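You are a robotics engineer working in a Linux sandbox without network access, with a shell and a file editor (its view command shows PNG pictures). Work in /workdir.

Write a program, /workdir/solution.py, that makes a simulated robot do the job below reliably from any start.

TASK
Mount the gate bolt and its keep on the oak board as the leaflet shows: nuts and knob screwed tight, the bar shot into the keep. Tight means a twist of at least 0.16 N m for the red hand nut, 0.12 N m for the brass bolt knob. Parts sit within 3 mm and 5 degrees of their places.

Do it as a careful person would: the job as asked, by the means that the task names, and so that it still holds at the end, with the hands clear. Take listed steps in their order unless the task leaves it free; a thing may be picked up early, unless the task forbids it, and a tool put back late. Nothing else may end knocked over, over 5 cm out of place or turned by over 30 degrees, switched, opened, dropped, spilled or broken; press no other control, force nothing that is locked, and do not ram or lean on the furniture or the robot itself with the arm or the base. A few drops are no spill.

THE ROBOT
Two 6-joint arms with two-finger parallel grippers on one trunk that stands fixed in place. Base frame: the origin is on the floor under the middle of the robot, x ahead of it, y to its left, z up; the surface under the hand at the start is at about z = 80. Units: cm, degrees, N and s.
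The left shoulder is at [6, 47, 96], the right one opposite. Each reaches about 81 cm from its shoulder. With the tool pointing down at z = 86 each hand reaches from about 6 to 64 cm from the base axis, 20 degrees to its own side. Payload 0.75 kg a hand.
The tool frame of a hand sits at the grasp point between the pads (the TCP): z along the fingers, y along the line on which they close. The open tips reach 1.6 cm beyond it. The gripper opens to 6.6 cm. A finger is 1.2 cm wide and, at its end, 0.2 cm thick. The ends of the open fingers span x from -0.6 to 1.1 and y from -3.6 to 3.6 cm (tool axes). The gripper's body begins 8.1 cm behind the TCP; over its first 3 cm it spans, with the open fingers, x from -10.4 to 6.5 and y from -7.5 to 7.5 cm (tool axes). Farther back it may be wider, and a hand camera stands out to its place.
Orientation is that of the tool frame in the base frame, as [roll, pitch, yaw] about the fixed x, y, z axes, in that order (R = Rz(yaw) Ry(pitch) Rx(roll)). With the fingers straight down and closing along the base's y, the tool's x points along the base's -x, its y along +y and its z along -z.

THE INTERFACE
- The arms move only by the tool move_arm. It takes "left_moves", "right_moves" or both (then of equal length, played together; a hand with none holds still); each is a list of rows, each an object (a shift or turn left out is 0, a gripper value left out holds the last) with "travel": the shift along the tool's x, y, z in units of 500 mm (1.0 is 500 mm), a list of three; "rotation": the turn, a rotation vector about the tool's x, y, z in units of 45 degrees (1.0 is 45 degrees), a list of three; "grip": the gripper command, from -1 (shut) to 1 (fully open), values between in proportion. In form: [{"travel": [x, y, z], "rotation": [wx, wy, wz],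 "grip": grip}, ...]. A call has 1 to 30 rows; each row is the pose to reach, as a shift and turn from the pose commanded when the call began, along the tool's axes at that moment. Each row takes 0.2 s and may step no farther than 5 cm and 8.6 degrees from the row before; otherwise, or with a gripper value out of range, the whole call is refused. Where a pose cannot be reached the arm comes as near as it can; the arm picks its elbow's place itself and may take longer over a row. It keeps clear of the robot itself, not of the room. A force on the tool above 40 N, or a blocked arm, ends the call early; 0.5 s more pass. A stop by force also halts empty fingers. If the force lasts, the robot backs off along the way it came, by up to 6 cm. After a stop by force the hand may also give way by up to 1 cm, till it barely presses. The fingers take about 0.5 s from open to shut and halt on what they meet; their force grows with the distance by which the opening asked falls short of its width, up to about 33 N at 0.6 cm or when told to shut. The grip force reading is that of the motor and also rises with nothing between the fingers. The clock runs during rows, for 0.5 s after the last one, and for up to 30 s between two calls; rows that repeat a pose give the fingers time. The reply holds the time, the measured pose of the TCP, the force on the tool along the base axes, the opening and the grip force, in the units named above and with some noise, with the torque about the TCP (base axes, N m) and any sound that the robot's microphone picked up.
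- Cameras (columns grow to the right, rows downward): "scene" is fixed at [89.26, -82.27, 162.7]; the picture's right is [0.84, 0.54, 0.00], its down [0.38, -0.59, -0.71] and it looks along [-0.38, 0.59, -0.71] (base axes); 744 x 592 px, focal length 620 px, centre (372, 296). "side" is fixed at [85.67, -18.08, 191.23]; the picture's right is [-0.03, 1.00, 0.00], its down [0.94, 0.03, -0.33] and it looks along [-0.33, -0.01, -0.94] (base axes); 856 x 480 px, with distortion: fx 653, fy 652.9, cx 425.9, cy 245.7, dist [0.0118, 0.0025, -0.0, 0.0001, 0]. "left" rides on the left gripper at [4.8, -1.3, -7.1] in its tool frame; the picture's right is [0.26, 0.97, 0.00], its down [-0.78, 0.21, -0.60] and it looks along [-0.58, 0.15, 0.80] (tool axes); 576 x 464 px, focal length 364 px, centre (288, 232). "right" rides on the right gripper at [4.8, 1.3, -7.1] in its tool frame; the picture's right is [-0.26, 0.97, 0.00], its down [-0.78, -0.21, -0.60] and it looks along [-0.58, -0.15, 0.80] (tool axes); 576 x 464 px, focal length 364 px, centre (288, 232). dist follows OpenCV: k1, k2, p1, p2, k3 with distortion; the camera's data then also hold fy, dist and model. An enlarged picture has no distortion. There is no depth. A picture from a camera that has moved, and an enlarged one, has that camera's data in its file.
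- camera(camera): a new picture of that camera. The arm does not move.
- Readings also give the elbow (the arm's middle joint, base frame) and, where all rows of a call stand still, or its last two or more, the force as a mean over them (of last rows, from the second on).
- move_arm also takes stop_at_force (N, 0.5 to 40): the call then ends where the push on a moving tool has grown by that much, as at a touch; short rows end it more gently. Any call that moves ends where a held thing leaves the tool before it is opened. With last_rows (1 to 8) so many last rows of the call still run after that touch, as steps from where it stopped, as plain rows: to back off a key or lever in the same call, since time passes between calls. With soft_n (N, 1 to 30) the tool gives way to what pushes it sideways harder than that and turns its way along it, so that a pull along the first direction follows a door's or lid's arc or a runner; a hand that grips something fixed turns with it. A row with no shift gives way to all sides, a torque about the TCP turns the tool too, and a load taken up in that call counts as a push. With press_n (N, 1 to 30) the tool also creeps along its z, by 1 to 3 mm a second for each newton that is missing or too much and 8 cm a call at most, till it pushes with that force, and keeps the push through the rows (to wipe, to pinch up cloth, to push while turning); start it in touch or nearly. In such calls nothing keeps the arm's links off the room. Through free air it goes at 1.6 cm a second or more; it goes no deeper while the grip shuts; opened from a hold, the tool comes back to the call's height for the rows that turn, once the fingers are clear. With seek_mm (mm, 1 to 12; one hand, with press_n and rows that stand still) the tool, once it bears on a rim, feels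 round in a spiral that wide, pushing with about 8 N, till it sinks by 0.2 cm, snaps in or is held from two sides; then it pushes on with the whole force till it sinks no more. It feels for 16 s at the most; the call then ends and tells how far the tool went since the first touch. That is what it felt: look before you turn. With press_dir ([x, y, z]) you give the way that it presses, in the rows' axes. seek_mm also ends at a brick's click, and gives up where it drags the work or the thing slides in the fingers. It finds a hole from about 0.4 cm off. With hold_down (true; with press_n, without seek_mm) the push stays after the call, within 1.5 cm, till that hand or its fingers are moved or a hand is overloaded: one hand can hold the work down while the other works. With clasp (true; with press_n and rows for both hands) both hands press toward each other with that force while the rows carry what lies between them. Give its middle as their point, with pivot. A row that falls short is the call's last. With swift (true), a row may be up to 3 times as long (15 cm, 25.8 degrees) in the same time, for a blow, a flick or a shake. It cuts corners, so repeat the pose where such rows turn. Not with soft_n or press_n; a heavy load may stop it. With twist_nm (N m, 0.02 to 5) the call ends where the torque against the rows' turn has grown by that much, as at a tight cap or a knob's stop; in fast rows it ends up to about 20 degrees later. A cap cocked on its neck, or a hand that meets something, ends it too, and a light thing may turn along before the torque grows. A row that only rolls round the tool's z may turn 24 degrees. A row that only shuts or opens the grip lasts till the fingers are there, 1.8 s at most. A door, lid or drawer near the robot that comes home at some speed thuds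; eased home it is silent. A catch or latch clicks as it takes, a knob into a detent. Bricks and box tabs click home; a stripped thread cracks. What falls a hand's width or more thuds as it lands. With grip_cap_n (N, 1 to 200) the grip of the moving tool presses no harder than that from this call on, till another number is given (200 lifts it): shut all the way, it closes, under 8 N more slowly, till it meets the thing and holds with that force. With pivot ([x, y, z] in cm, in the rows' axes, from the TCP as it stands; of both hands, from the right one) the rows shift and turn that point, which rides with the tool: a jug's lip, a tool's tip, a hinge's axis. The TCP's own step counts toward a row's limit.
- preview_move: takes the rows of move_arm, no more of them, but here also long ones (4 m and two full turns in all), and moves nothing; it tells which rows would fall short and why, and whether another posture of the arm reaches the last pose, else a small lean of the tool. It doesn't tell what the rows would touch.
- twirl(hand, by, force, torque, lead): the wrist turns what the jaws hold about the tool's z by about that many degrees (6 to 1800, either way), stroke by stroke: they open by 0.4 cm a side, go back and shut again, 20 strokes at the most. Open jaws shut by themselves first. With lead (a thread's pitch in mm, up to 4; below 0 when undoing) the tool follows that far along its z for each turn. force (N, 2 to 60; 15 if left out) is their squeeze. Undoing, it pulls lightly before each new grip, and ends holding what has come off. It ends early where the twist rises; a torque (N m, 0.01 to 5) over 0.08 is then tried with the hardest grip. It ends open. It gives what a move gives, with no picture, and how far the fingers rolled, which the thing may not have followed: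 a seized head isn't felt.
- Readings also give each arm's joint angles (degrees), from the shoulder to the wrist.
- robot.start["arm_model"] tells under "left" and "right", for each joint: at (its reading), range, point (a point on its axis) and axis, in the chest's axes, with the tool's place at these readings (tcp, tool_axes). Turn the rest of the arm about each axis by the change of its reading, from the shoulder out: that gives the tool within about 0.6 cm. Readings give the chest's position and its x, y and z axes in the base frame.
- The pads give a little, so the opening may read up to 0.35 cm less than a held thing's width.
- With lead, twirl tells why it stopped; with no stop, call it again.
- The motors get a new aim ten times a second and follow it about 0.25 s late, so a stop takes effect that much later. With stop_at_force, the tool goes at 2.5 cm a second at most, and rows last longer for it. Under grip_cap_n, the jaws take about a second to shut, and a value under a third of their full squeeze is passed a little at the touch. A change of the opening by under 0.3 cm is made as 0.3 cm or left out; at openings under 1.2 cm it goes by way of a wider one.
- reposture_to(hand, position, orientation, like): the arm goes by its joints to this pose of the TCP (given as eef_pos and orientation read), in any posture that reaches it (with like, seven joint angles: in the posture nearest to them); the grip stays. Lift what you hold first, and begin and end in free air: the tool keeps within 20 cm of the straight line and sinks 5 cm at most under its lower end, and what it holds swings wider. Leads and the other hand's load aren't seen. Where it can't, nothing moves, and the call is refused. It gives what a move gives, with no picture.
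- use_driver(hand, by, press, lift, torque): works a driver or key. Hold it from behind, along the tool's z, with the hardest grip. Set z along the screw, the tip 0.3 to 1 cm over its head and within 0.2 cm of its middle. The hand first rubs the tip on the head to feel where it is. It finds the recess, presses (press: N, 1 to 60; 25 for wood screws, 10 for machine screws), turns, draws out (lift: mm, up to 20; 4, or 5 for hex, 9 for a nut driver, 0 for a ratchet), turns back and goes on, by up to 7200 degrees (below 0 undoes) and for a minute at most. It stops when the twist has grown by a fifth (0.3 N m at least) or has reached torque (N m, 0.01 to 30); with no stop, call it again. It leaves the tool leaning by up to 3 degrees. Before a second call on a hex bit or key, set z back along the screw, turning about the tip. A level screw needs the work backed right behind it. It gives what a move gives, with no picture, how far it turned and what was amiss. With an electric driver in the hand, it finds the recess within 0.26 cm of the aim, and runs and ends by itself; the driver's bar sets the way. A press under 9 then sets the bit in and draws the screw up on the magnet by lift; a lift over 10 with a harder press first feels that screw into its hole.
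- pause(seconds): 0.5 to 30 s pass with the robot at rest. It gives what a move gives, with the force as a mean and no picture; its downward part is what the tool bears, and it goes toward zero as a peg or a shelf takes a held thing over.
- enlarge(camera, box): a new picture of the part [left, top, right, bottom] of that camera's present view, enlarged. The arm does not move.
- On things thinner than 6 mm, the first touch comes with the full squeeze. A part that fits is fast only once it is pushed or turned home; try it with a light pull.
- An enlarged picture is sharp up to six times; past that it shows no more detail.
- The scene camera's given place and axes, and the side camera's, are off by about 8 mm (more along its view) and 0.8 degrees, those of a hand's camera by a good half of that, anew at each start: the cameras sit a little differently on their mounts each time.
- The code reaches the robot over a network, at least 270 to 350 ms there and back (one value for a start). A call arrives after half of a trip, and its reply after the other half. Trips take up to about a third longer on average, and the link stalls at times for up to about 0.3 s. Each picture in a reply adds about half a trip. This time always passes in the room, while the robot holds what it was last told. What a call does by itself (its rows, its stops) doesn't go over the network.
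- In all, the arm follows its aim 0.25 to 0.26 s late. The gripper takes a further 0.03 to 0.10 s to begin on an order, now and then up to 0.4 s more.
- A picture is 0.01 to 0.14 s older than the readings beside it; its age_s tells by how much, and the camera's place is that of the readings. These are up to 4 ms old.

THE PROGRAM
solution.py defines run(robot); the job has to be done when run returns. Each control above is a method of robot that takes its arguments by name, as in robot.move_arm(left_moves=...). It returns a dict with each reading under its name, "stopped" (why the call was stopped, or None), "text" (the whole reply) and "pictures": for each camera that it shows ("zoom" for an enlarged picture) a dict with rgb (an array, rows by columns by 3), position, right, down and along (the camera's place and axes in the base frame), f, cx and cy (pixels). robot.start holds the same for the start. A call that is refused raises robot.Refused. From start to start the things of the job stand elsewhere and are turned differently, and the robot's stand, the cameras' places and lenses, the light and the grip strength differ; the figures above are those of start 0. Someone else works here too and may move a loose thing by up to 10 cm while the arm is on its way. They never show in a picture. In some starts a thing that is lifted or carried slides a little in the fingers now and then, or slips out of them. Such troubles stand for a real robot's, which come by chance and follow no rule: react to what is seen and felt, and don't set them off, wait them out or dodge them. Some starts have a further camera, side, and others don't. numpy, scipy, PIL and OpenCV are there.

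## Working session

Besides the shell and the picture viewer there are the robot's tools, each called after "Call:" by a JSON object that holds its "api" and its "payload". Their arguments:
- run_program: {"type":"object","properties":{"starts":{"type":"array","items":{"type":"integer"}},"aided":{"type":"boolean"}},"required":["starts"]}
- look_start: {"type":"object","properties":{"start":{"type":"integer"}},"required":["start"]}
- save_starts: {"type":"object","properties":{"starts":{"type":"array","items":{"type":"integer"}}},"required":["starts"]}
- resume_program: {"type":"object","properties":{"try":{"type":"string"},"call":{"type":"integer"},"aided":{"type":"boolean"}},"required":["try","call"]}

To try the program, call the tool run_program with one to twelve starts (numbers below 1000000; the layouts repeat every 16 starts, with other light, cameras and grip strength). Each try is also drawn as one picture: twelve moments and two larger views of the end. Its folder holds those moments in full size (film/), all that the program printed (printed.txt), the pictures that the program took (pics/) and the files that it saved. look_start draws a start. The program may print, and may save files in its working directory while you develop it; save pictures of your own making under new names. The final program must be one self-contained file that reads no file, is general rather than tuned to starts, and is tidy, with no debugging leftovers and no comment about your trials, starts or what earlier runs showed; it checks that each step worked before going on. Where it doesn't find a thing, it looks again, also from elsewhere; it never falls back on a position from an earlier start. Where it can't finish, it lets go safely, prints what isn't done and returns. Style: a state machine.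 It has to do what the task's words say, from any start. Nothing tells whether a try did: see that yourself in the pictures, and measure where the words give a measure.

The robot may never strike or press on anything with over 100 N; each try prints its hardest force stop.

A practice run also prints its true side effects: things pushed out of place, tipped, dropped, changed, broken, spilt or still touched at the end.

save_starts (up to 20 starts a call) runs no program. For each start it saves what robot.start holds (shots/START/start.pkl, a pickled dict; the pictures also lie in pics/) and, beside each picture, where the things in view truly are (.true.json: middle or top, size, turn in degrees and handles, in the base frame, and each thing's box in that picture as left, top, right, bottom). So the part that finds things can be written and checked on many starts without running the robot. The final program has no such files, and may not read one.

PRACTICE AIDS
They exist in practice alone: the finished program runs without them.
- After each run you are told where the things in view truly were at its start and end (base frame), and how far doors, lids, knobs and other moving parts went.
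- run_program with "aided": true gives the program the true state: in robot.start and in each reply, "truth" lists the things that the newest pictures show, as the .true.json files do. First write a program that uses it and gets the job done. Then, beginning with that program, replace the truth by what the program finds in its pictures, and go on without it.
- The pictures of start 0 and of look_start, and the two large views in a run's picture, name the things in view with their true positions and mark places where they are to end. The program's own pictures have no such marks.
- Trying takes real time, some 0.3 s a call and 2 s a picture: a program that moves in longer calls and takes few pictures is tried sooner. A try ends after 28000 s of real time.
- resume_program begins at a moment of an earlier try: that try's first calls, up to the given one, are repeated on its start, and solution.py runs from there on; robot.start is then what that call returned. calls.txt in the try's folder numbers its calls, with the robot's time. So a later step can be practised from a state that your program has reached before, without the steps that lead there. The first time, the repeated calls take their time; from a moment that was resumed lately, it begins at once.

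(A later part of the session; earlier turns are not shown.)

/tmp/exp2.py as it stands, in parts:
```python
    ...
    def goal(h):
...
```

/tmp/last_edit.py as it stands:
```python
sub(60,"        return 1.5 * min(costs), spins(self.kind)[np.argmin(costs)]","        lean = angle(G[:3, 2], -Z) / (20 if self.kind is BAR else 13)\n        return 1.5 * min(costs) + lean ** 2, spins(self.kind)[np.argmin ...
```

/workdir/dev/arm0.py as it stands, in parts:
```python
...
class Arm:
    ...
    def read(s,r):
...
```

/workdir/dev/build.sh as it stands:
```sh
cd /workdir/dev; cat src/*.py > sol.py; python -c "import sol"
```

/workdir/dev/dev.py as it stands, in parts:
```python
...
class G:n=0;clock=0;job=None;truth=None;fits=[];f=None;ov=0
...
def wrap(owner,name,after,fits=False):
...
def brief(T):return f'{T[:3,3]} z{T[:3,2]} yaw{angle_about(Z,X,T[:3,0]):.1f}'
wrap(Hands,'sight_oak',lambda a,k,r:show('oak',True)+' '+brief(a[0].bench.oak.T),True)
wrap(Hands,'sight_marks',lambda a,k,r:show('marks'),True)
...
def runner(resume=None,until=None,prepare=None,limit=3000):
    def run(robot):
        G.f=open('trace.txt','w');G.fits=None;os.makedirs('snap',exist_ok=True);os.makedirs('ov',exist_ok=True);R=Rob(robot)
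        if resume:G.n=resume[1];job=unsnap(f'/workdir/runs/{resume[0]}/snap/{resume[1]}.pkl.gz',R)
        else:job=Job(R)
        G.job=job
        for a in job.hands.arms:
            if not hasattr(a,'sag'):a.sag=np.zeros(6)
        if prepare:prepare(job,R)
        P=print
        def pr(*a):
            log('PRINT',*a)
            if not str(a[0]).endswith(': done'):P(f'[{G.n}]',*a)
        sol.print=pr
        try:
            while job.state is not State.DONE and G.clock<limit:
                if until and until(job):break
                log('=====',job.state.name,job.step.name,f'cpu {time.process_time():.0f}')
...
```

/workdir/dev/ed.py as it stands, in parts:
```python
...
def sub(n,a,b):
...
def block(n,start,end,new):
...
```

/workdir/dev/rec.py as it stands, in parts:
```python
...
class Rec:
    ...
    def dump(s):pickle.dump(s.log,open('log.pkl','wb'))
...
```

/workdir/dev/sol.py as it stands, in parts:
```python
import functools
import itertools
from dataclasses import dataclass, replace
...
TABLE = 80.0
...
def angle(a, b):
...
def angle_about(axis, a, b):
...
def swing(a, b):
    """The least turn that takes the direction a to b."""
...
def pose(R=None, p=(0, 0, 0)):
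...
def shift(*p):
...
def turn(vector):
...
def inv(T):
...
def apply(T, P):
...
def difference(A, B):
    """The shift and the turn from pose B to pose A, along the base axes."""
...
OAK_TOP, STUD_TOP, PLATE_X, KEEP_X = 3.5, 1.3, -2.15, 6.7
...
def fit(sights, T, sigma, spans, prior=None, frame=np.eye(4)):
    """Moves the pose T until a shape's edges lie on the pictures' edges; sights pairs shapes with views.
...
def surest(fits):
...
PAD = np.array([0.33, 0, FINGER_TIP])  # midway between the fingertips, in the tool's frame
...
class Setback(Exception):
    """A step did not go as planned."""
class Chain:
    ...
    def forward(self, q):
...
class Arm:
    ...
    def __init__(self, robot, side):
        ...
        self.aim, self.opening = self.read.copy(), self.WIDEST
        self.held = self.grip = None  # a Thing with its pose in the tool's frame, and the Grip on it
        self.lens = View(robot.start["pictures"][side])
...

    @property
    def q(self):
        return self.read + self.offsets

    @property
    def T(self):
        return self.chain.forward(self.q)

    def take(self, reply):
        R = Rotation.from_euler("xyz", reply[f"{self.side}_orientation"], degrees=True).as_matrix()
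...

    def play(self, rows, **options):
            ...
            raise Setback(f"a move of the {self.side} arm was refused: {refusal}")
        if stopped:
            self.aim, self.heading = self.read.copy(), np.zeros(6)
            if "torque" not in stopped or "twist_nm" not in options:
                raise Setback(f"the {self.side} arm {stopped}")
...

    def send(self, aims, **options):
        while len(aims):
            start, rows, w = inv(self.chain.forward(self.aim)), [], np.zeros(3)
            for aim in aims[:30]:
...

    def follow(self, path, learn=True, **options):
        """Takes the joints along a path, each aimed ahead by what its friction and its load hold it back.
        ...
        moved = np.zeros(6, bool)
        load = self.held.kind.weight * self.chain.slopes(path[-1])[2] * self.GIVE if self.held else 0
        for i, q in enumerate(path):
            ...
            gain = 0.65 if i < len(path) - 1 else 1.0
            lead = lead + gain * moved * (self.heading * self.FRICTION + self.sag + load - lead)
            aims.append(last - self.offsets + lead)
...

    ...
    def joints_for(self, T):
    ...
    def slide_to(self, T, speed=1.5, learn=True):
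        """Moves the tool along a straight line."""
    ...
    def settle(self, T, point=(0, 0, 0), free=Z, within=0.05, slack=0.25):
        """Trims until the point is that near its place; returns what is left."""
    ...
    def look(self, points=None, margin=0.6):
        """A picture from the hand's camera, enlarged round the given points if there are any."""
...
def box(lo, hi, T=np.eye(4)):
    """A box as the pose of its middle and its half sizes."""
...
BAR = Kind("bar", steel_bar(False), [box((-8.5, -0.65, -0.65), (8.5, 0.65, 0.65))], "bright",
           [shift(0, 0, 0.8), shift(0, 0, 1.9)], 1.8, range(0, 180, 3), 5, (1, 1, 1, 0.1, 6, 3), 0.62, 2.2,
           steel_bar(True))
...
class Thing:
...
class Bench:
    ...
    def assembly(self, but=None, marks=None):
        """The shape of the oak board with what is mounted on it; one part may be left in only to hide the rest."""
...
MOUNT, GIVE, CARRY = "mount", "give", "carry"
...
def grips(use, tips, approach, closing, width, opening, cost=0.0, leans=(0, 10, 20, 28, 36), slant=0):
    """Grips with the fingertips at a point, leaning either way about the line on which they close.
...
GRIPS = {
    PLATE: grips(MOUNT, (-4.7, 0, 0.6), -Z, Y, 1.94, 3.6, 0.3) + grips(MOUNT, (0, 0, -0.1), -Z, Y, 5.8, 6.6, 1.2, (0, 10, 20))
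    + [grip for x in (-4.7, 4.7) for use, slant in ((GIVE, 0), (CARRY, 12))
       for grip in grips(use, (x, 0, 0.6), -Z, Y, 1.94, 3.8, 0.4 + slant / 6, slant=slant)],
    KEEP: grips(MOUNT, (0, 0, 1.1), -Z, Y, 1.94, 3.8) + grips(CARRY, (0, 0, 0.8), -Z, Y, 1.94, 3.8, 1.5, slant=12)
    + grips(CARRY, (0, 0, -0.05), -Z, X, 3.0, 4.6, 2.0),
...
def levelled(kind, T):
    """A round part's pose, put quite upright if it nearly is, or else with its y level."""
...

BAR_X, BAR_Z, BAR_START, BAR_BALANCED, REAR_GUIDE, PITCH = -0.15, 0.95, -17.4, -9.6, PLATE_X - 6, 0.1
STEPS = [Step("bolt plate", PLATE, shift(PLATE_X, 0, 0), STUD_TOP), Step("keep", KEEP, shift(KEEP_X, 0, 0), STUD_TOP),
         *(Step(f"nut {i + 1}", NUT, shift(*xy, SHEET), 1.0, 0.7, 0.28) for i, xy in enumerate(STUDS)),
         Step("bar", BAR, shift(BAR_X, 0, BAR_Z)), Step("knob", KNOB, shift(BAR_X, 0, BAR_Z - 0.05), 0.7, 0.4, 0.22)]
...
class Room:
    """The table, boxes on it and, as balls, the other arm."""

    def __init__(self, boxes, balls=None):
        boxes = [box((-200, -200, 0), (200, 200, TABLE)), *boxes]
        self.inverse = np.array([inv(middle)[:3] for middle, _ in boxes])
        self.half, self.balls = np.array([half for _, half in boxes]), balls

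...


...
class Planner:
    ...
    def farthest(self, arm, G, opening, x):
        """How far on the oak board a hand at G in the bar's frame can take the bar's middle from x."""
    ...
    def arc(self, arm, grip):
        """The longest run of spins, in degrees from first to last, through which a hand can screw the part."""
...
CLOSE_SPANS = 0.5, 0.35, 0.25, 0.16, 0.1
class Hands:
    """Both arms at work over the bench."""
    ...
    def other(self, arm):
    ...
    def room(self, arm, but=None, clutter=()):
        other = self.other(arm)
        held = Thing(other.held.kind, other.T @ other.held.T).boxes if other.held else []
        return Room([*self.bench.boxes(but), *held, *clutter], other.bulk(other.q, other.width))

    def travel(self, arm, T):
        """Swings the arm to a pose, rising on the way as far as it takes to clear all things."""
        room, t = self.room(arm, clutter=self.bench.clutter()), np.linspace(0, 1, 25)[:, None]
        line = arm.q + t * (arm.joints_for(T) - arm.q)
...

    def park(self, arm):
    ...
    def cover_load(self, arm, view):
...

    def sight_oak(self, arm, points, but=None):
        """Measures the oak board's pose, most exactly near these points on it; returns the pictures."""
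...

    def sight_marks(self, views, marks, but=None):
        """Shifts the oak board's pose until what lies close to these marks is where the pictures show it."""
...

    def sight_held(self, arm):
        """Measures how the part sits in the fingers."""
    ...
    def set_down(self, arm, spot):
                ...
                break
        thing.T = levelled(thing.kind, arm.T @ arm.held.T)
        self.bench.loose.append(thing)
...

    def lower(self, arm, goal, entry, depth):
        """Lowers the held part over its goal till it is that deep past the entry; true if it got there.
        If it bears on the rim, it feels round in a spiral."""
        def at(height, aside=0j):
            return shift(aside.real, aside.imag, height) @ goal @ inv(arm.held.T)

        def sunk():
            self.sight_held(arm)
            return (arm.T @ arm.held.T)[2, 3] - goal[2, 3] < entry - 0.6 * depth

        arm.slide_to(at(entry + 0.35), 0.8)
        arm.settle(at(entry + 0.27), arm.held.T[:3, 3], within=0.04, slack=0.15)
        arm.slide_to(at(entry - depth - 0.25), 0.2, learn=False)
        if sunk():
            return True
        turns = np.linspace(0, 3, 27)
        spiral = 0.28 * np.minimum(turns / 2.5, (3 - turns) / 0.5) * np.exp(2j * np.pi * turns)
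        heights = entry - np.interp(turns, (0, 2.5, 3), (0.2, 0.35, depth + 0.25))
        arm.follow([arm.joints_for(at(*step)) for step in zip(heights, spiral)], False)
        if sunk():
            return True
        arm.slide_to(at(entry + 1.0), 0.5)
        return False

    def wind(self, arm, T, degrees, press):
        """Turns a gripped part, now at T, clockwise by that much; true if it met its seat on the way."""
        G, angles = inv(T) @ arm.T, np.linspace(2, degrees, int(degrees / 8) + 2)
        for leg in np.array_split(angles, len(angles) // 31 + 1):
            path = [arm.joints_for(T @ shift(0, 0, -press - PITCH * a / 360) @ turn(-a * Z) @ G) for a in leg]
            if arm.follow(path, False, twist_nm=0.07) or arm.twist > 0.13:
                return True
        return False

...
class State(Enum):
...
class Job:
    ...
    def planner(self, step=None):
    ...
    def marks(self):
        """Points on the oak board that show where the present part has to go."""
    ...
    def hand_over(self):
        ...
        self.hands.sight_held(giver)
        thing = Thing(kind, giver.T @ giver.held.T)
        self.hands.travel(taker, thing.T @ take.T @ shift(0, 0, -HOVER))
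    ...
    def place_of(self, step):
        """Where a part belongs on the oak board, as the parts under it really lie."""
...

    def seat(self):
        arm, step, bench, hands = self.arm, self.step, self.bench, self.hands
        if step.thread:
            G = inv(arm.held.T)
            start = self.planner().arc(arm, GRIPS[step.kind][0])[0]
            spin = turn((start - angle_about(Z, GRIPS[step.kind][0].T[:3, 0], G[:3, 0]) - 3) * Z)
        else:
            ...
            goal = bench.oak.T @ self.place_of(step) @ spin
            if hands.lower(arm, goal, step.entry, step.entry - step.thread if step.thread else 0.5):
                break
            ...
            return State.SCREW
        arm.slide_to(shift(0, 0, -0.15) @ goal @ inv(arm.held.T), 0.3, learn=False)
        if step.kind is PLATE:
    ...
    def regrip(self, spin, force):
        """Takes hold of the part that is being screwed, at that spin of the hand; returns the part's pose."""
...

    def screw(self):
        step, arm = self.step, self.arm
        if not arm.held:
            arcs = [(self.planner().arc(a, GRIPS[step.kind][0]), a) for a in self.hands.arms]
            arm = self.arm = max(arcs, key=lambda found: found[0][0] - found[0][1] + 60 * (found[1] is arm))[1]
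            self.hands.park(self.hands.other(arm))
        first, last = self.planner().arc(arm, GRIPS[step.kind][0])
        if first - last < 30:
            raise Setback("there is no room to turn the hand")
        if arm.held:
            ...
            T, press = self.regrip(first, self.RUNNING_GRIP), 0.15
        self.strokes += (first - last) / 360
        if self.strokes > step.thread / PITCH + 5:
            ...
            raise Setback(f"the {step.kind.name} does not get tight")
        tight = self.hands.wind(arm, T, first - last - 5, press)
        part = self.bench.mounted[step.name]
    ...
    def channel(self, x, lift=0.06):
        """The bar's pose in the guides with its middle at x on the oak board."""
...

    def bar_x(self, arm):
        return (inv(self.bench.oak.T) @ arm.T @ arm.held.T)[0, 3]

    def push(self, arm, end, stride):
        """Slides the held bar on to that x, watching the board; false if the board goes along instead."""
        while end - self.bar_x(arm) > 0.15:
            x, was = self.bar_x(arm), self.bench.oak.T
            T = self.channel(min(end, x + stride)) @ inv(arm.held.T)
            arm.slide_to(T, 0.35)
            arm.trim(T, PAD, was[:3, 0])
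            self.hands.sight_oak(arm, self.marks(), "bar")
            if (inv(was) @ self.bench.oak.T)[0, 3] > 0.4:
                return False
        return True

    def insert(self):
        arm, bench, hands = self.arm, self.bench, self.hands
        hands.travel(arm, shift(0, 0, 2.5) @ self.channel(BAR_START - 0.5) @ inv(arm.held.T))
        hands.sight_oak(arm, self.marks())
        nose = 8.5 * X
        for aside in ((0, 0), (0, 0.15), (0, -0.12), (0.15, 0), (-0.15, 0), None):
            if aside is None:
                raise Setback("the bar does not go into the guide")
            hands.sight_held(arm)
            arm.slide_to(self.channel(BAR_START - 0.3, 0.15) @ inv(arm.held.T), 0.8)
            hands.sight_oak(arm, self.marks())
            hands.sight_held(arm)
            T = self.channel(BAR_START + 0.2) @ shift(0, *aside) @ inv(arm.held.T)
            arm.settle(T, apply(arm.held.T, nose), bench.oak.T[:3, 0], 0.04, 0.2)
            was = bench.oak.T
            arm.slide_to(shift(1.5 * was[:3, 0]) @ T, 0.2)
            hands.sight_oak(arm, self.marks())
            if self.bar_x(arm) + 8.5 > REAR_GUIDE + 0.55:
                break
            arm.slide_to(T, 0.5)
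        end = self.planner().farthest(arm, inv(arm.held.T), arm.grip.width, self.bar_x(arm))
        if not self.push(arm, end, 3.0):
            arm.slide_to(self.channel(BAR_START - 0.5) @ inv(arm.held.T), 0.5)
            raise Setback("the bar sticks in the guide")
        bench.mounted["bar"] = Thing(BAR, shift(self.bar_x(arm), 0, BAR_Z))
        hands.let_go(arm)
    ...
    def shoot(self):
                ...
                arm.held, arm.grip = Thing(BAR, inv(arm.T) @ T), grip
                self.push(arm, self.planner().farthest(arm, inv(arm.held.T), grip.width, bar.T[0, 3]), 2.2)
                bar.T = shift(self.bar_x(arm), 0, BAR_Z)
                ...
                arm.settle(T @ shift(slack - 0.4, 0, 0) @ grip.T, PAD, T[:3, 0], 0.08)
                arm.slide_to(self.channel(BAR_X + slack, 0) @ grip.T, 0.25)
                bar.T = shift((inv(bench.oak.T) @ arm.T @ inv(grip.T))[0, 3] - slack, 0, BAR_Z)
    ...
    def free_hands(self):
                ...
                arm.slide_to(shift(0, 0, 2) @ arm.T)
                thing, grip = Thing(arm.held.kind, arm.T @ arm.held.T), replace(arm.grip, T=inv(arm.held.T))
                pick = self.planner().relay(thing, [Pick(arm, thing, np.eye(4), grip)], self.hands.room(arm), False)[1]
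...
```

Call:
{"api": "run_program", "payload": {"starts": [32], "aided": true}}

```text
start 32: the program crashed; ended at 62 s after 126 calls; force stops 0; side effects: none; picture: runs/027_start32/film.png
truly, at the start (base frame, cm): bolt plate middle [40.2, 26.5, 82.7], turned -90.0 degrees; bolt keep middle [30.4, 26.0, 81.9], turned 18.0 degrees; square steel bar middle [50.3, 22.1, 80.6], turned -74.0 degrees; red hand nut middle [32.4, 15.9, 82.3], turned 136.0 degrees; red hand nut middle [37.8, -1.9, 81.4], turned -179.0 degrees; red hand nut middle [43.6, 11.9, 82.3], turned 64.0 degrees; brass bolt knob middle [50.4, 9.4, 81.2], turned 22.0 degrees; oak sample board middle [40.0, -15.0, 82.4], turned -90.0 degrees; gate bolt parts board middle [37.2, 17.5, 80.9], turned -90.0 degrees; twenty-two millimetre spanner middle [53.8, -3.9, 80.4], turned -88.0 degrees; blue padlock shackle middle [62.5, 22.5, 80.6], slid to 0.95 (shut 0.0, open 0.9); blue padlock middle [66.3, 24.2, 80.9], turned -65.0 degrees; small padlock shackle middle [69.6, -13.2, 85.2], slid to 0.8 (shut 0.0, open 0.8); twenty-four millimetre spanner middle [54.6, -31.5, 80.5], turned 91.0 degrees; blue padlock key middle [68.2, 25.1, 80.9], turned -65.0 degrees; small padlock middle [69.6, -13.2, 81.6], turned 145.0 degrees
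truly, at the end (base frame, cm): bolt plate middle [40.2, 26.5, 82.7], turned -90.0 degrees; bolt keep middle [30.4, 26.0, 81.9], turned 18.0 degrees; square steel bar middle [50.3, 22.1, 80.6], turned -74.0 degrees; red hand nut middle [32.4, 15.9, 82.3], turned 136.0 degrees; red hand nut middle [37.8, -1.9, 81.4], turned -179.0 degrees; red hand nut middle [43.6, 11.9, 82.3], turned 64.0 degrees; brass bolt knob middle [50.4, 9.4, 81.2], turned 22.0 degrees; oak sample board middle [40.0, -15.0, 82.4], turned -90.0 degrees; twenty-two millimetre spanner middle [53.8, -3.9, 80.4], turned -88.0 degrees; gate bolt parts board middle [37.2, 17.5, 80.9], turned -90.0 degrees; twenty-four millimetre spanner middle [54.6, -31.5, 80.5], turned 91.0 degrees; small padlock shackle middle [69.6, -13.2, 85.2], slid to 0.8 (shut 0.0, open 0.8); small padlock middle [69.6, -13.2, 81.6], turned 145.0 degrees; blue padlock shackle middle [62.5, 22.5, 80.6], slid to 0.95 (shut 0.0, open 0.9); gate bolt leaflet middle [37.7, -52.7, 93.3], turned -93.0 degrees; blue padlock middle [66.3, 24.2, 80.9], turned -65.0 degrees
truly, parts that move: blue padlock shackle slides from 0 (shut) to 9 (open) mm: 9.5 at the start, 9.5 to 9.5 on the way, 9.5 at the end; small padlock shackle slides from 0 (shut) to 8 (open) mm: 8 at the start, 8 to 8 on the way, 8 at the end
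6.6 ['82:21.9', '84:21.1', '86:8.2', '87:8.2', '88:8.2', '89:8.2', '90:8.2', '91:8.2']
2.0 ['82:19.5', '84:18.7', '86:8.2', '87:8.2', '88:8.2', '89:8.2', '90:8.2', '91:8.2']
knob left cost 0.8 free to 3.8 angle 90 
Traceback (most recent call last):
  File "solution.py", line 28, in run
    place,take=P.meeting(giver,g.T,g.opening)[1]
    ^^^^^^^^^^
TypeError: cannot unpack non-iterable NoneType object
```

```bash
cd /workdir/runs; python - <<'E'
import numpy as np
np.set_printoptions(precision=2,suppress=True,linewidth=200)
F=np.array([0.12,0.8,0.28,0.1,0.1,0.1])
for r in ('32','33','37','39'):
    d=np.loadtxt(f'025_start{r}/lead.txt');d=d[(d[:,1]<0)&(d[:,2]>0)]
    s=d[:,4:10]-d[:,10:16]*F
    for a,b in((0,120),(120,250),(250,300),(300,450),(450,700)):
        m=(d[:,0]>=a)&(d[:,0]<b)
        if m.sum()>3:print(r,a,m.sum(),'mean',s[m].mean(0),'absmax',np.abs(s[m]).max(0))
E
```

```text
32 0 21 mean [-0.07  0.05 -0.27  0.1   0.   -0.05] absmax [1.   1.37 1.13 0.69 0.77 0.81]
32 120 26 mean [ 0.07 -0.13 -0.1  -0.08  0.05  0.21] absmax [1.38 2.   0.99 0.7  0.46 3.28]
32 250 15 mean [-0.03  0.11 -1.07  0.38  0.55  1.32] absmax [0.24 0.6  1.79 0.65 1.   1.84]
32 300 43 mean [-0.   -0.24 -0.02  0.18  0.16  1.14] absmax [0.54 1.75 1.35 0.59 0.87 2.03]
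32 450 46 mean [ 0.12 -0.28  0.18  0.07  0.02  1.31] absmax [1.42 1.85 1.73 0.69 0.97 2.68]
33 0 31 mean [-0.05 -0.55  0.29 -0.04 -0.15 -0.1 ] absmax [0.56 1.93 1.78 0.44 0.98 0.54]
33 120 36 mean [-0.06 -0.36  0.    0.14  0.    0.14] absmax [0.54 1.06 1.58 1.31 0.68 1.12]
33 250 25 mean [ 0.48  0.35  0.83  0.46 -0.63  1.71] absmax [2.02 1.75 2.14 1.58 1.39 3.07]
33 300 31 mean [ 0.19  0.07  0.56  0.29 -0.56  1.3 ] absmax [0.93 1.3  2.31 0.64 1.86 2.09]
33 450 69 mean [-0.6  -0.08 -0.96  0.34  0.29  0.9 ] absmax [1.34 1.63 2.43 0.75 1.23 2.41]
37 0 32 mean [-0.11 -0.62  0.19  0.38 -0.27 -0.18] absmax [0.73 1.96 2.35 0.79 1.55 0.66]
37 120 34 mean [-0.15 -0.42 -0.21  0.36  0.01  0.26] absmax [0.58 1.4  3.75 0.85 1.85 1.21]
37 250 6 mean [-0.02 -0.15 -0.16  0.36  0.11  0.87] absmax [0.1  0.35 0.28 0.57 0.27 1.03]
37 300 66 mean [ 0.   -0.12 -0.41 -0.    0.29  1.06] absmax [1.   1.6  2.31 1.29 0.86 2.64]
37 450 48 mean [ 0.13 -0.36  0.15 -0.35  0.19  1.35] absmax [0.95 0.94 0.76 1.45 1.07 2.81]
39 0 18 mean [ 0.16  0.01 -0.04 -0.14  0.05  0.1 ] absmax [0.8  1.5  2.22 0.77 0.95 0.71]
39 120 24 mean [ 0.07 -0.1  -0.26  0.    0.08  0.6 ] absmax [1.78 1.46 1.12 0.56 0.55 3.23]
39 250 23 mean [ 0.28 -0.12 -0.22  0.13 -0.08  1.36] absmax [2.15 1.47 1.53 0.54 1.45 3.15]
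39 300 23 mean [-0.18 -0.15  0.01 -0.23 -0.14  1.39] absmax [2.25 1.53 1.04 1.06 0.85 3.51]
```

```bash
cd /workdir; python dev/ed.py <<'E'
sub(30,'''        self.held = self.grip = None  # a Thing''','''        self.astray = False  # whether the robot may have set its aim elsewhere than self.aim
        self.held = self.grip = None  # a Thing''')
sub(30,'''        if stopped:
            self.aim, self.heading = self.read.copy(), np.zeros(6)
''','''        self.astray |= bool(stopped) or "out of reach" in self.reply["text"]
        if stopped:
            self.aim, self.heading = self.read.copy(), np.zeros(6)
''')
sub(30,'''    def send(self, aims, **options):
        while len(aims):
''','''    def realign(self):
        """Sets the robot's aim to self.aim outright; rows only ever shift it."""
        T, like = self.chain.forward(self.aim), self.reply[f"{self.side}_joint angles"]
        orientation = Rotation.from_matrix(T[:3, :3]).as_euler("xyz", degrees=True)
        with contextlib.suppress(self.robot.Refused):
            self.take(self.robot.reposture_to(hand=self.side, position=list(T[:3, 3]), orientation=list(orientation),
                                              like=list(like)))
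            self.astray, self.sag = False, self.sag * (self.GIVE > 0)

    def spaced(self, aims):
        """These aims, with more between those that are too far apart for one row."""
        steps = [self.aim]
        for aim in aims:
            d = difference(self.chain.forward(aim), self.chain.forward(steps[-1]))
            count = 1 + int(max(np.linalg.norm(d[:3]) / 4.5, np.linalg.norm(d[3:]) / 8.3))
            steps += list(np.linspace(steps[-1], aim, count + 1)[1:])
        return steps[1:]

    def send(self, aims, **options):
        aims = self.spaced(aims)
        while len(aims):
''')
sub(10,'import functools\n','import contextlib\nimport functools\n')
sub(60,'''    """The table, boxes on it and, as balls, the other arm."""

    def __init__(self, boxes, balls=None):
        boxes = [box((-200, -200, 0), (200, 200, TABLE)), *boxes]
''','''    """The table, the robot's stand, boxes on the table and, as balls, the other arm."""

    def __init__(self, boxes, balls=None):
        boxes = [box((-200, -200, 0), (200, 200, TABLE)), box((-50, -60, 0), (18.8, 60, 83.5)), *boxes]
''')
sub(60,'''grips(MOUNT, (-4.7, 0, 0.6), -Z, Y, 1.94, 3.6, 0.3) + grips(MOUNT, (0, 0, -0.1), -Z, Y, 5.8, 6.6, 1.2, (0, 10, 20))
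''','''grips(MOUNT, (-4.7, 0, 0.6), -Z, Y, 1.94, 3.6, 0.3)
    + grips(MOUNT, (0, 0, -0.1), -Z, Y, 5.8, 6.6, 1.2, (0, 10, 20))
''')
sub(60,'''BAR_X, BAR_Z, BAR_START, BAR_BALANCED, REAR_GUIDE, PITCH = -0.15, 0.95, -17.4, -9.6, PLATE_X - 6, 0.1
''','''BAR_X, BAR_Z, BAR_START, BAR_BALANCED, REAR_GUIDE, PITCH = -0.15, 0.95, -17.4, -9.6, PLATE_X - 6, 0.1
GATES = np.array([REAR_GUIDE, PLATE_X + 4, KEEP_X - 1]) - 8.5  # where the bar's middle is as its nose meets a guide
''')
sub(70,'''        room, t = self.room(arm, clutter''','''        if arm.astray:
            arm.realign()
        room, t = self.room(arm, clutter''')
block(70,'    def sight_oak(','    def sight_marks','''    def sight_oak(self, arm, points, but=None, least=0.4):
        """Measures the oak board's pose, most exactly near these points on it; returns the pictures.
        Its height and its level are changed only as far as the pictures plainly show them."""
        oak = self.bench.oak
        views = [self.cover_load(arm, view) for view in (arm.look(), arm.look(apply(oak.T, points), 1.5))]
        sights, frame = [(self.bench.assembly(but), view) for view in views], shift(np.mean(points, 0))
        level = pose(swing(oak.T[:3, 2], Z) @ oak.T[:3, :3], apply(oak.T, frame[:3, 3])) @ inv(frame)
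        firm, loose = (1, 1, 0.01, 0.06, 0.06, 3), (1, 1, 0.3, 0.6, 0.6, 3)
        fits = [fit(sights, oak.T, sigma, spans, level, frame)
                for sigma in (firm, loose) for spans in (CLOSE_SPANS, (1.2, 0.8) + CLOSE_SPANS)]
        T, share = surest(fits[:2] + [(T, share - 0.04) for T, share in fits[2:]])
        if share < least:
            raise Setback("the oak board is not where it was")
        oak.T = T
        return views

''')
block(70,'    def lower(','    def wind(','''    def lower(self, arm, goal, entry, depth):
        """Lowers the held part over its goal till it is that deep past the entry; true if it is seen to get there.
        If it bears on the rim, it feels round in a spiral."""
        def at(height, aside=0j):
            return shift(aside.real, aside.imag, height) @ goal @ inv(arm.held.T)

        def sunk():
            self.sight_held(arm)
            return arm.load[2, 3] - goal[2, 3] < entry - 0.6 * depth

        arm.slide_to(at(entry + 0.35), 0.8)
        arm.settle(at(entry + 0.27), arm.held.T[:3, 3], within=0.04, slack=0.15)
        arm.slide_to(at(entry - depth - 0.25), 0.2, learn=False)
        if sunk():
            return True
        if angle(arm.load[:3, 2], Z) > 5:
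            return False
        turns = np.linspace(0, 3, 27)
        spiral = 0.28 * np.minimum(turns / 2.5, (3 - turns) / 0.5) * np.exp(2j * np.pi * turns)
        heights = entry - np.interp(turns, (0, 2.5, 3), (0.2, 0.35, depth + 0.25))
        arm.follow([arm.joints_for(at(*step)) for step in zip(heights, spiral)], False)
        return sunk()

    def is_fast(self, arm):
        """Tries the held part with a light pull; if it comes away, it is left lifted."""
        rest = arm.T
        arm.slide_to(shift(0, 0, 0.8) @ rest, 0.25, learn=False)
        fast = arm.T[2, 3] - rest[2, 3] < 0.45
        arm.slide_to(rest if fast else shift(0, 0, 1.6) @ rest, 0.4, learn=False)
        return fast

''')
sub(30,'''    def take(self, reply):''','''    @property
    def load(self):
        """The pose of what the hand holds."""
        return self.T @ self.held.T

    def take(self, reply):''')
sub(30,'''        load = self.held.kind.weight *''','''        droop = self.held.kind.weight *''')
sub(30,'self.sag + load - lead','self.sag + droop - lead')
sub(70,'Thing(other.held.kind, other.T @ other.held.T)','Thing(other.held.kind, other.load)')
sub(70,'levelled(thing.kind, arm.T @ arm.held.T)','levelled(thing.kind, arm.load)')
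sub(80,'Thing(kind, giver.T @ giver.held.T)','Thing(kind, giver.load)')
sub(80,'Thing(arm.held.kind, arm.T @ arm.held.T)','Thing(arm.held.kind, arm.load)')
block(80,'        if step.thread:\n            G = inv','        else:\n            spin','''        if step.thread:
            first, last = self.arc(arm)
            spin = turn((first - angle_about(Z, GRIPS[step.kind][0].T[:3, 0], inv(arm.held.T)[:3, 0]) - 3) * Z)
''')
block(80,'            if hands.lower(arm, goal','        arm.slide_to(shift(0, 0, -0.15)','''            sunk = hands.lower(arm, goal, step.entry, step.entry - step.thread if step.thread else 0.5)
            if step.thread and angle(arm.load[:3, 2], Z) < 5:
                T = pose(swing(arm.load[:3, 2], Z) @ arm.load[:3, :3], arm.load[:3, 3])
                hands.wind(arm, T, first - last - 8, 0.25 if sunk else 0.45)
            if sunk and not step.thread or hands.is_fast(arm):
                break
        else:
            raise Setback(f"the {step.kind.name} does not go on")
        if step.thread:
            bench.mounted[step.name] = Thing(step.kind, self.place_of(step) @ shift(0, 0, step.thread - PITCH))
            arm.held = None
            return State.SCREW
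''')
block(80,'    def screw(self):','        self.strokes += (first','''    def screw(self):
        step = self.step
        if self.arm.opening:
            arcs = [(self.planner().arc(arm, GRIPS[step.kind][0]), arm) for arm in self.hands.arms]
            self.arm = max(arcs, key=lambda found: found[0][0] - found[0][1] + 60 * (found[1] is self.arm))[1]
            self.hands.park(self.hands.other(self.arm))
        first, last = self.arc(self.arm)
        T = self.regrip(first, self.RUNNING_GRIP)
''')
sub(80,'tight = self.hands.wind(arm, T, first - last - 5, press)','tight = self.hands.wind(self.arm, T, first - last - 5, 0.15)')
sub(80,'''        first, last = self.planner().arc(arm, GRIPS[step.kind][0])
        T, turned''','''        first, last = self.arc(arm)
        T, turned''')
sub(80,'''    def seat(self):''','''    def arc(self, arm):
        first, last = self.planner().arc(arm, GRIPS[self.step.kind][0])
        if first - last < 30:
            raise Setback("there is no room to turn the hand")
        return first, last

    def seat(self):''')
block(80,'    def bar_x(','        bench.mounted["bar"] = Thing(BAR, shift(self.bar_x','''    def bar_x(self, arm):
        return (inv(self.bench.oak.T) @ arm.load)[0, 3]

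    def feed(self, arm, gate):
        """Takes the held bar's nose into a guide; if it pushes the board along instead, it is aimed otherwise."""
        for tilt in (0 * Y, -Y, Y, Z, -Z, -2 * Y, 2 * Z, -2 * Z):
            arm.slide_to(self.channel(gate - 0.9) @ inv(arm.held.T), 0.5)
            self.hands.sight_oak(arm, self.marks(), "bar", 0.2)
            if gate == GATES[0]:
                self.hands.sight_held(arm)
            T, along = self.channel(gate - 0.5) @ turn(tilt) @ inv(arm.held.T), self.bench.oak.T[:3, 0]
            arm.settle(T, apply(arm.held.T, 8.5 * X) if gate == GATES[0] else PAD, along, 0.05, 0.25)
            arm.slide_to(shift(1.5 * along) @ T, 0.2, learn=False)
            self.hands.sight_oak(arm, self.marks(), "bar", 0.2)
            if self.bar_x(arm) > gate + 0.5:
                return
        arm.slide_to(self.channel(gate - 1.5) @ inv(arm.held.T), 0.5)
        raise Setback("the bar does not go into the guide")

    def push(self, arm):
        """Slides the held bar on as far as the hand can go with it."""
        end = self.planner().farthest(arm, inv(arm.held.T), arm.grip.width, self.bar_x(arm))
        for gate in GATES[GATES + 0.5 > self.bar_x(arm)]:
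            if end < gate + 0.9:
                end = min(end, gate - 0.5)
                break
            self.feed(arm, gate)
        if end > self.bar_x(arm) + 0.2:
            arm.slide_to(self.channel(end) @ inv(arm.held.T), 0.4, learn=False)

    def insert(self):
        arm, bench, hands = self.arm, self.bench, self.hands
        hands.travel(arm, shift(0, 0, 2.5) @ self.channel(BAR_START - 0.5) @ inv(arm.held.T))
        hands.sight_oak(arm, self.marks(), least=0.25)
        hands.sight_held(arm)
        self.push(arm)
        if self.bar_x(arm) < BAR_BALANCED - 2:
            arm.slide_to(self.channel(BAR_START - 0.5) @ inv(arm.held.T), 0.5)
            raise Setback("the hand cannot take the bar far enough")
''')
sub(80,'''self.push(arm, self.planner().farthest(arm, inv(arm.held.T), grip.width, bar.T[0, 3]), 2.2)''','self.push(arm)')
sub(80,'self.channel(BAR_X + slack, 0) @ grip.T','self.channel(min(BAR_X, max(bar.T[0, 3], GATES[2]) + 1.8) + slack, 0) @ grip.T')
f='/workdir/dev/dev.py'
sub(f,'''            if not hasattr(a,'sag'):a.sag=np.zeros(6)''','''            if resume:a.astray=True''')
sub(f,'''wrap(Hands,'sight_oak',''','''SO=Hands.sight_oak
def sight_oak_(h,arm,points,but=None,**k):
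    T0=h.bench.oak.T;v=SO(h,arm,points,but,**k)
    if G.job.state not in(State.SCREW,) or G.job.strokes<1:
        os.makedirs('dump',exist_ok=True)
        pickle.dump(dict(T0=T0,T=h.bench.oak.T,points=points,but=but,state=G.job.state.name,step=G.job.step.name,mounted={n:(t.kind.name,t.T) for n,t in h.bench.mounted.items()},
            views=[(cv2.imencode('.jpg',x.rgb,[1,96])[1],x.T,x.f,x.c,np.packbits(x.covered)) for x in v]),open(f'dump/{G.n}.pkl','wb'))
    return v
Hands.sight_oak=sight_oak_
wrap(Hands,'is_fast',lambda a,k,r:f'{r}')
wrap(Arm,'realign',lambda a,k,r:f'{a[0].astray} lead {a[0].aim-a[0].read}')
wrap(Job,'feed',lambda a,k,r:f'{r} gate {a[2]:.2f} x {a[0].bar_x(a[1]):.2f}')
wrap(Hands,'sight_oak',''')
E
cat > solution.py <<'E'
import sys;sys.path.insert(0,'/workdir/dev')
from dev import *
run=runner(resume=('025_start32',386),until=lambda job:job.setbacks>=2,limit=2200)
E
```

```text
edited
```

Call:
{"api": "resume_program", "payload": {"try": "025_start32", "call": 386, "aided": true}}

```text
start 32: the program ran to its end; ended at 1252 s after 179 calls; force stops 0; side effects: none; picture: runs/028_start32/film.png
truly, at the start (base frame, cm): bolt plate middle [40.2, 26.5, 82.7], turned -90.0 degrees; bolt keep middle [30.4, 26.0, 81.9], turned 18.0 degrees; square steel bar middle [50.3, 22.1, 80.6], turned -74.0 degrees; red hand nut middle [32.4, 15.9, 82.3], turned 136.0 degrees; red hand nut middle [37.8, -1.9, 81.4], turned -179.0 degrees; red hand nut middle [43.6, 11.9, 82.3], turned 64.0 degrees; brass bolt knob middle [50.4, 9.4, 81.2], turned 22.0 degrees; oak sample board middle [40.0, -15.0, 82.4], turned -90.0 degrees; gate bolt parts board middle [37.2, 17.5, 80.9], turned -90.0 degrees; twenty-two millimetre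 spanner middle [53.8, -3.9, 80.4], turned -88.0 degrees; blue padlock shackle middle [62.5, 22.5, 80.6], slid to 0.95 (shut 0.0, open 0.9); blue padlock middle [66.3, 24.2, 80.9], turned -65.0 degrees; small padlock shackle middle [69.6, -13.2, 85.2], slid to 0.8 (shut 0.0, open 0.8); twenty-four millimetre spanner middle [54.6, -31.5, 80.5], turned 91.0 degrees; blue padlock key middle [68.2, 25.1, 80.9], turned -65.0 degrees; small padlock middle [69.6, -13.2, 81.6], turned 145.0 degrees
truly, at the end (base frame, cm): bolt plate middle [39.9, -13.3, 84.6], turned 89.0 degrees; bolt keep middle [39.8, -22.0, 84.6], turned -90.0 degrees; square steel bar middle [50.3, 22.1, 80.6], turned -74.0 degrees; red hand nut middle [37.9, -22.0, 85.3], turned -94.0 degrees; red hand nut middle [41.9, -12.3, 85.3], turned 81.0 degrees; red hand nut middle [37.9, -14.3, 85.3], turned -78.0 degrees; brass bolt knob middle [50.4, 9.4, 81.2], turned 22.0 degrees; oak sample board middle [39.9, -15.3, 82.4], turned -90.0 degrees; twenty-four millimetre spanner middle [54.6, -31.5, 80.5], turned 91.0 degrees; twenty-two millimetre spanner middle [53.8, -3.9, 80.4], turned -88.0 degrees; gate bolt leaflet middle [37.7, -52.7, 93.3], turned -93.0 degrees; small padlock shackle middle [69.6, -13.2, 85.2], slid to 0.8 (shut 0.0, open 0.8); small padlock middle [69.6, -13.2, 81.6], turned 145.0 degrees; large lock nut middle [57.0, -50.5, 81.3], turned -90.0 degrees; big padlock shackle middle [71.2, -38.4, 86.2], slid to 1.05 (shut 0.0, open 1.1); big padlock middle [71.3, -38.5, 81.9], turned -82.0 degrees
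truly, parts that move: blue padlock shackle slides from 0 (shut) to 9 (open) mm: 9.5 at the start, 9.5 to 9.5 on the way, 9.5 at the end; small padlock shackle slides from 0 (shut) to 8 (open) mm: 8 at the start, 8 to 8 on the way, 8 at the end; big padlock shackle slides from 0 (shut) to 11 (open) mm: 10.5 at the start, 10.5 to 10.5 on the way, 10.5 at the end; vice jaw slides from 0 (shut) to 80 (open) mm: -0 at the start, -0 to -0 on the way, -0 at the end
[489] nut 3, tighten: the nut is tight but stands 0.4 cm too high
[565] nut 3, tighten: the nut is tight but stands 0.4 cm too high
end 1252s todo 3
```

```bash
cd /workdir/runs/028_start32; head -32 trace.txt | cut -c1-170; grep -A6 "= TIGHTEN" trace.txt | cut -c1-170 | head -16; ls dump; cd ../..; python dev/ov.py 028_start32 386 489 refit,oak
```

```text
[386 0s] ===== SEAT nut 3 cpu 1
[387 848s] realign False lead [-0.17 -1.1  -0.73  0.29  0.2   0.22]
[389 857s] travel right to [ 35.95 -22.79  90.09] lean 3 miss [0.07 0.02 0.45] q [  39.   11.  109.   -1.   58. -163.]
[391 857s] sight_oak share 0.65 d[-0.26 -0.22 -0.5 ] [-2.15 -1.79  0.65] [ 40.39 -14.66  82.95] z[-0.    0.01  1.  ] yaw-88.8
[391 857s] sight_marks share 0.65 d[-0.    0.02  0.  ] [-0.    0.   -0.15]
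[393 861s] sight_held share 0.86 d[ 0.01  0.01 -0.  ] [ 0.16 -0.23  0.  ] w2.24 nominal [ 0.21 -0.    3.54]
[394 861s] sight_marks share 0.72 d[ 0.07 -0.08  0.  ] [0.   0.   0.05]
[399 871s] settle 0.099 miss [ 0.07 -0.07  0.    0.49  0.14  0.21]
[401 873s] sight_held share 0.84 d[0.06 0.06 0.01] [ 1.35 -1.33 -0.01] w2.24 nominal [ 0.13 -0.03  3.53]
[403 880s] sight_held share 0.87 d[0.02 0.   0.06] [ 0.27 -0.78 -0.01] w2.24 nominal [ 0.12 -0.04  3.47]
[403 880s] lower False part-goal [0.13 0.02 1.   0.69 0.21 0.05] entry 1.0
[405 889s] wind False 242 twist 0.060 q5 72
[407 893s] is_fast True
[407 893s] ===== SCREW nut 3 cpu 3
[411 898s] sight_oak share 0.55 d[ 0.13 -0.15  0.15] [ 1.33  0.78 -0.04] [ 40.21 -14.87  83.04] z[-0.  0.  1.] yaw-89.6
[411 898s] refit nut 3 share 0.75 d[-0.01  0.17  0.23] [-0.41 -0.07 -0.  ] [ 6.69 -1.83  1.13] z[-0.    0.01  1.  ] yaw0.0
[413 905s] close_in miss [ 0.02 -0.05 -0.03  0.02  0.07 -0.38] w2.28
[415 915s] wind False 250 twist 0.051 q5 81
[415 915s] ===== SCREW nut 3 cpu 5
[419 920s] sight_oak share 0.57 d[-0.01 -0.04  0.06] [ 0.88 -0.14  0.97] [ 40.19 -14.87  83.04] z[-0.  0.  1.] yaw-89.3
[419 920s] refit nut 3 share 0.78 d[-0.03  0.02  0.08] [-0.17  0.05 -0.  ] [ 6.66 -1.81  1.14] z[-0.    0.01  1.  ] yaw-0.0
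[422 928s] close_in miss [-0.01 -0.08 -0.07 -0.09  0.57 -0.34] w2.31
[424 938s] wind False 245 twist 0.069 q5 76
[424 938s] ===== SCREW nut 3 cpu 6
[428 944s] sight_oak share 0.56 d[ 0.01 -0.03  0.04] [ 0.99 -0.23  0.69] [ 40.16 -14.9   83.04] z[-0.  0.  1.] yaw-88.7
[428 944s] refit nut 3 share 0.80 d[-0.01 -0.03 -0.01] [-0.08  0.09 -0.  ] [ 6.65 -1.85  1.06] z[0.   0.01 1.  ] yaw-0.0
[430 950s] close_in miss [ 0.08 -0.05 -0.06  0.09  0.12 -0.42] w2.31
[432 962s] wind False 245 twist 0.009 q5 76
[432 962s] ===== SCREW nut 3 cpu 8
[436 967s] sight_oak share 0.56 d[-0.03  0.    0.04] [ 0.85 -0.18  0.14] [ 40.18 -14.88  83.03] z[-0.  0.  1.] yaw-89.2
[436 967s] refit nut 3 share 0.79 d[-0.    0.03  0.02] [-0.12  0.13 -0.  ] [ 6.64 -1.81  1.01] z[0.   0.01 1.  ] yaw-0.0
[439 974s] close_in miss [-0.05 -0.1  -0.07 -0.03  0.38 -0.05] w2.31
[476 1078s] ===== TIGHTEN nut 3 cpu 16
[480 1082s] sight_oak share 0.53 d[-0.   -0.01  0.09] [ 1.05 -0.08  0.67] [ 40.19 -14.92  83.03] z[0. 0. 1.] yaw-89.0
[480 1082s] refit nut 3 share 0.79 d[ 0.01  0.   -0.05] [ 0.11 -0.44 -0.  ] [ 6.67 -1.82  0.65] z[-0.01  0.01  1.  ] yaw0.0
[483 1090s] close_in miss [-0.14 -0.18 -0.47 -0.35  0.48 -1.41] w2.24
[489 1097s] PRINT nut 3, tighten: the nut is tight but stands 0.4 cm too high
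[489 1097s] ===== RECOVER nut 3 cpu 18
[493 1103s] ===== SURVEY nut 3 cpu 18
--
[550 1232s] ===== TIGHTEN nut 3 cpu 46
[554 1235s] sight_oak share 0.55 d[ 0.1  -0.09 -0.22] [-2.39 -1.34 -0.31] [ 40.1  -15.11  83.19] z[-0.  0.  1.] yaw-88.9
[554 1235s] refit nut 3 share 0.84 d[-0.03 -0.07 -0.03] [0.03 0.05 0.  ] [ 6.65 -1.84  0.74] z[-0.    0.02  1.  ] yaw-0.0
[557 1242s] close_in miss [-0.15 -0.15 -0.38 -0.52  0.65 -0.72] w2.28
[565 1252s] PRINT nut 3, tighten: the nut is tight but stands 0.4 cm too high
391.pkl
411.pkl
419.pkl
480.pkl
554.pkl
```

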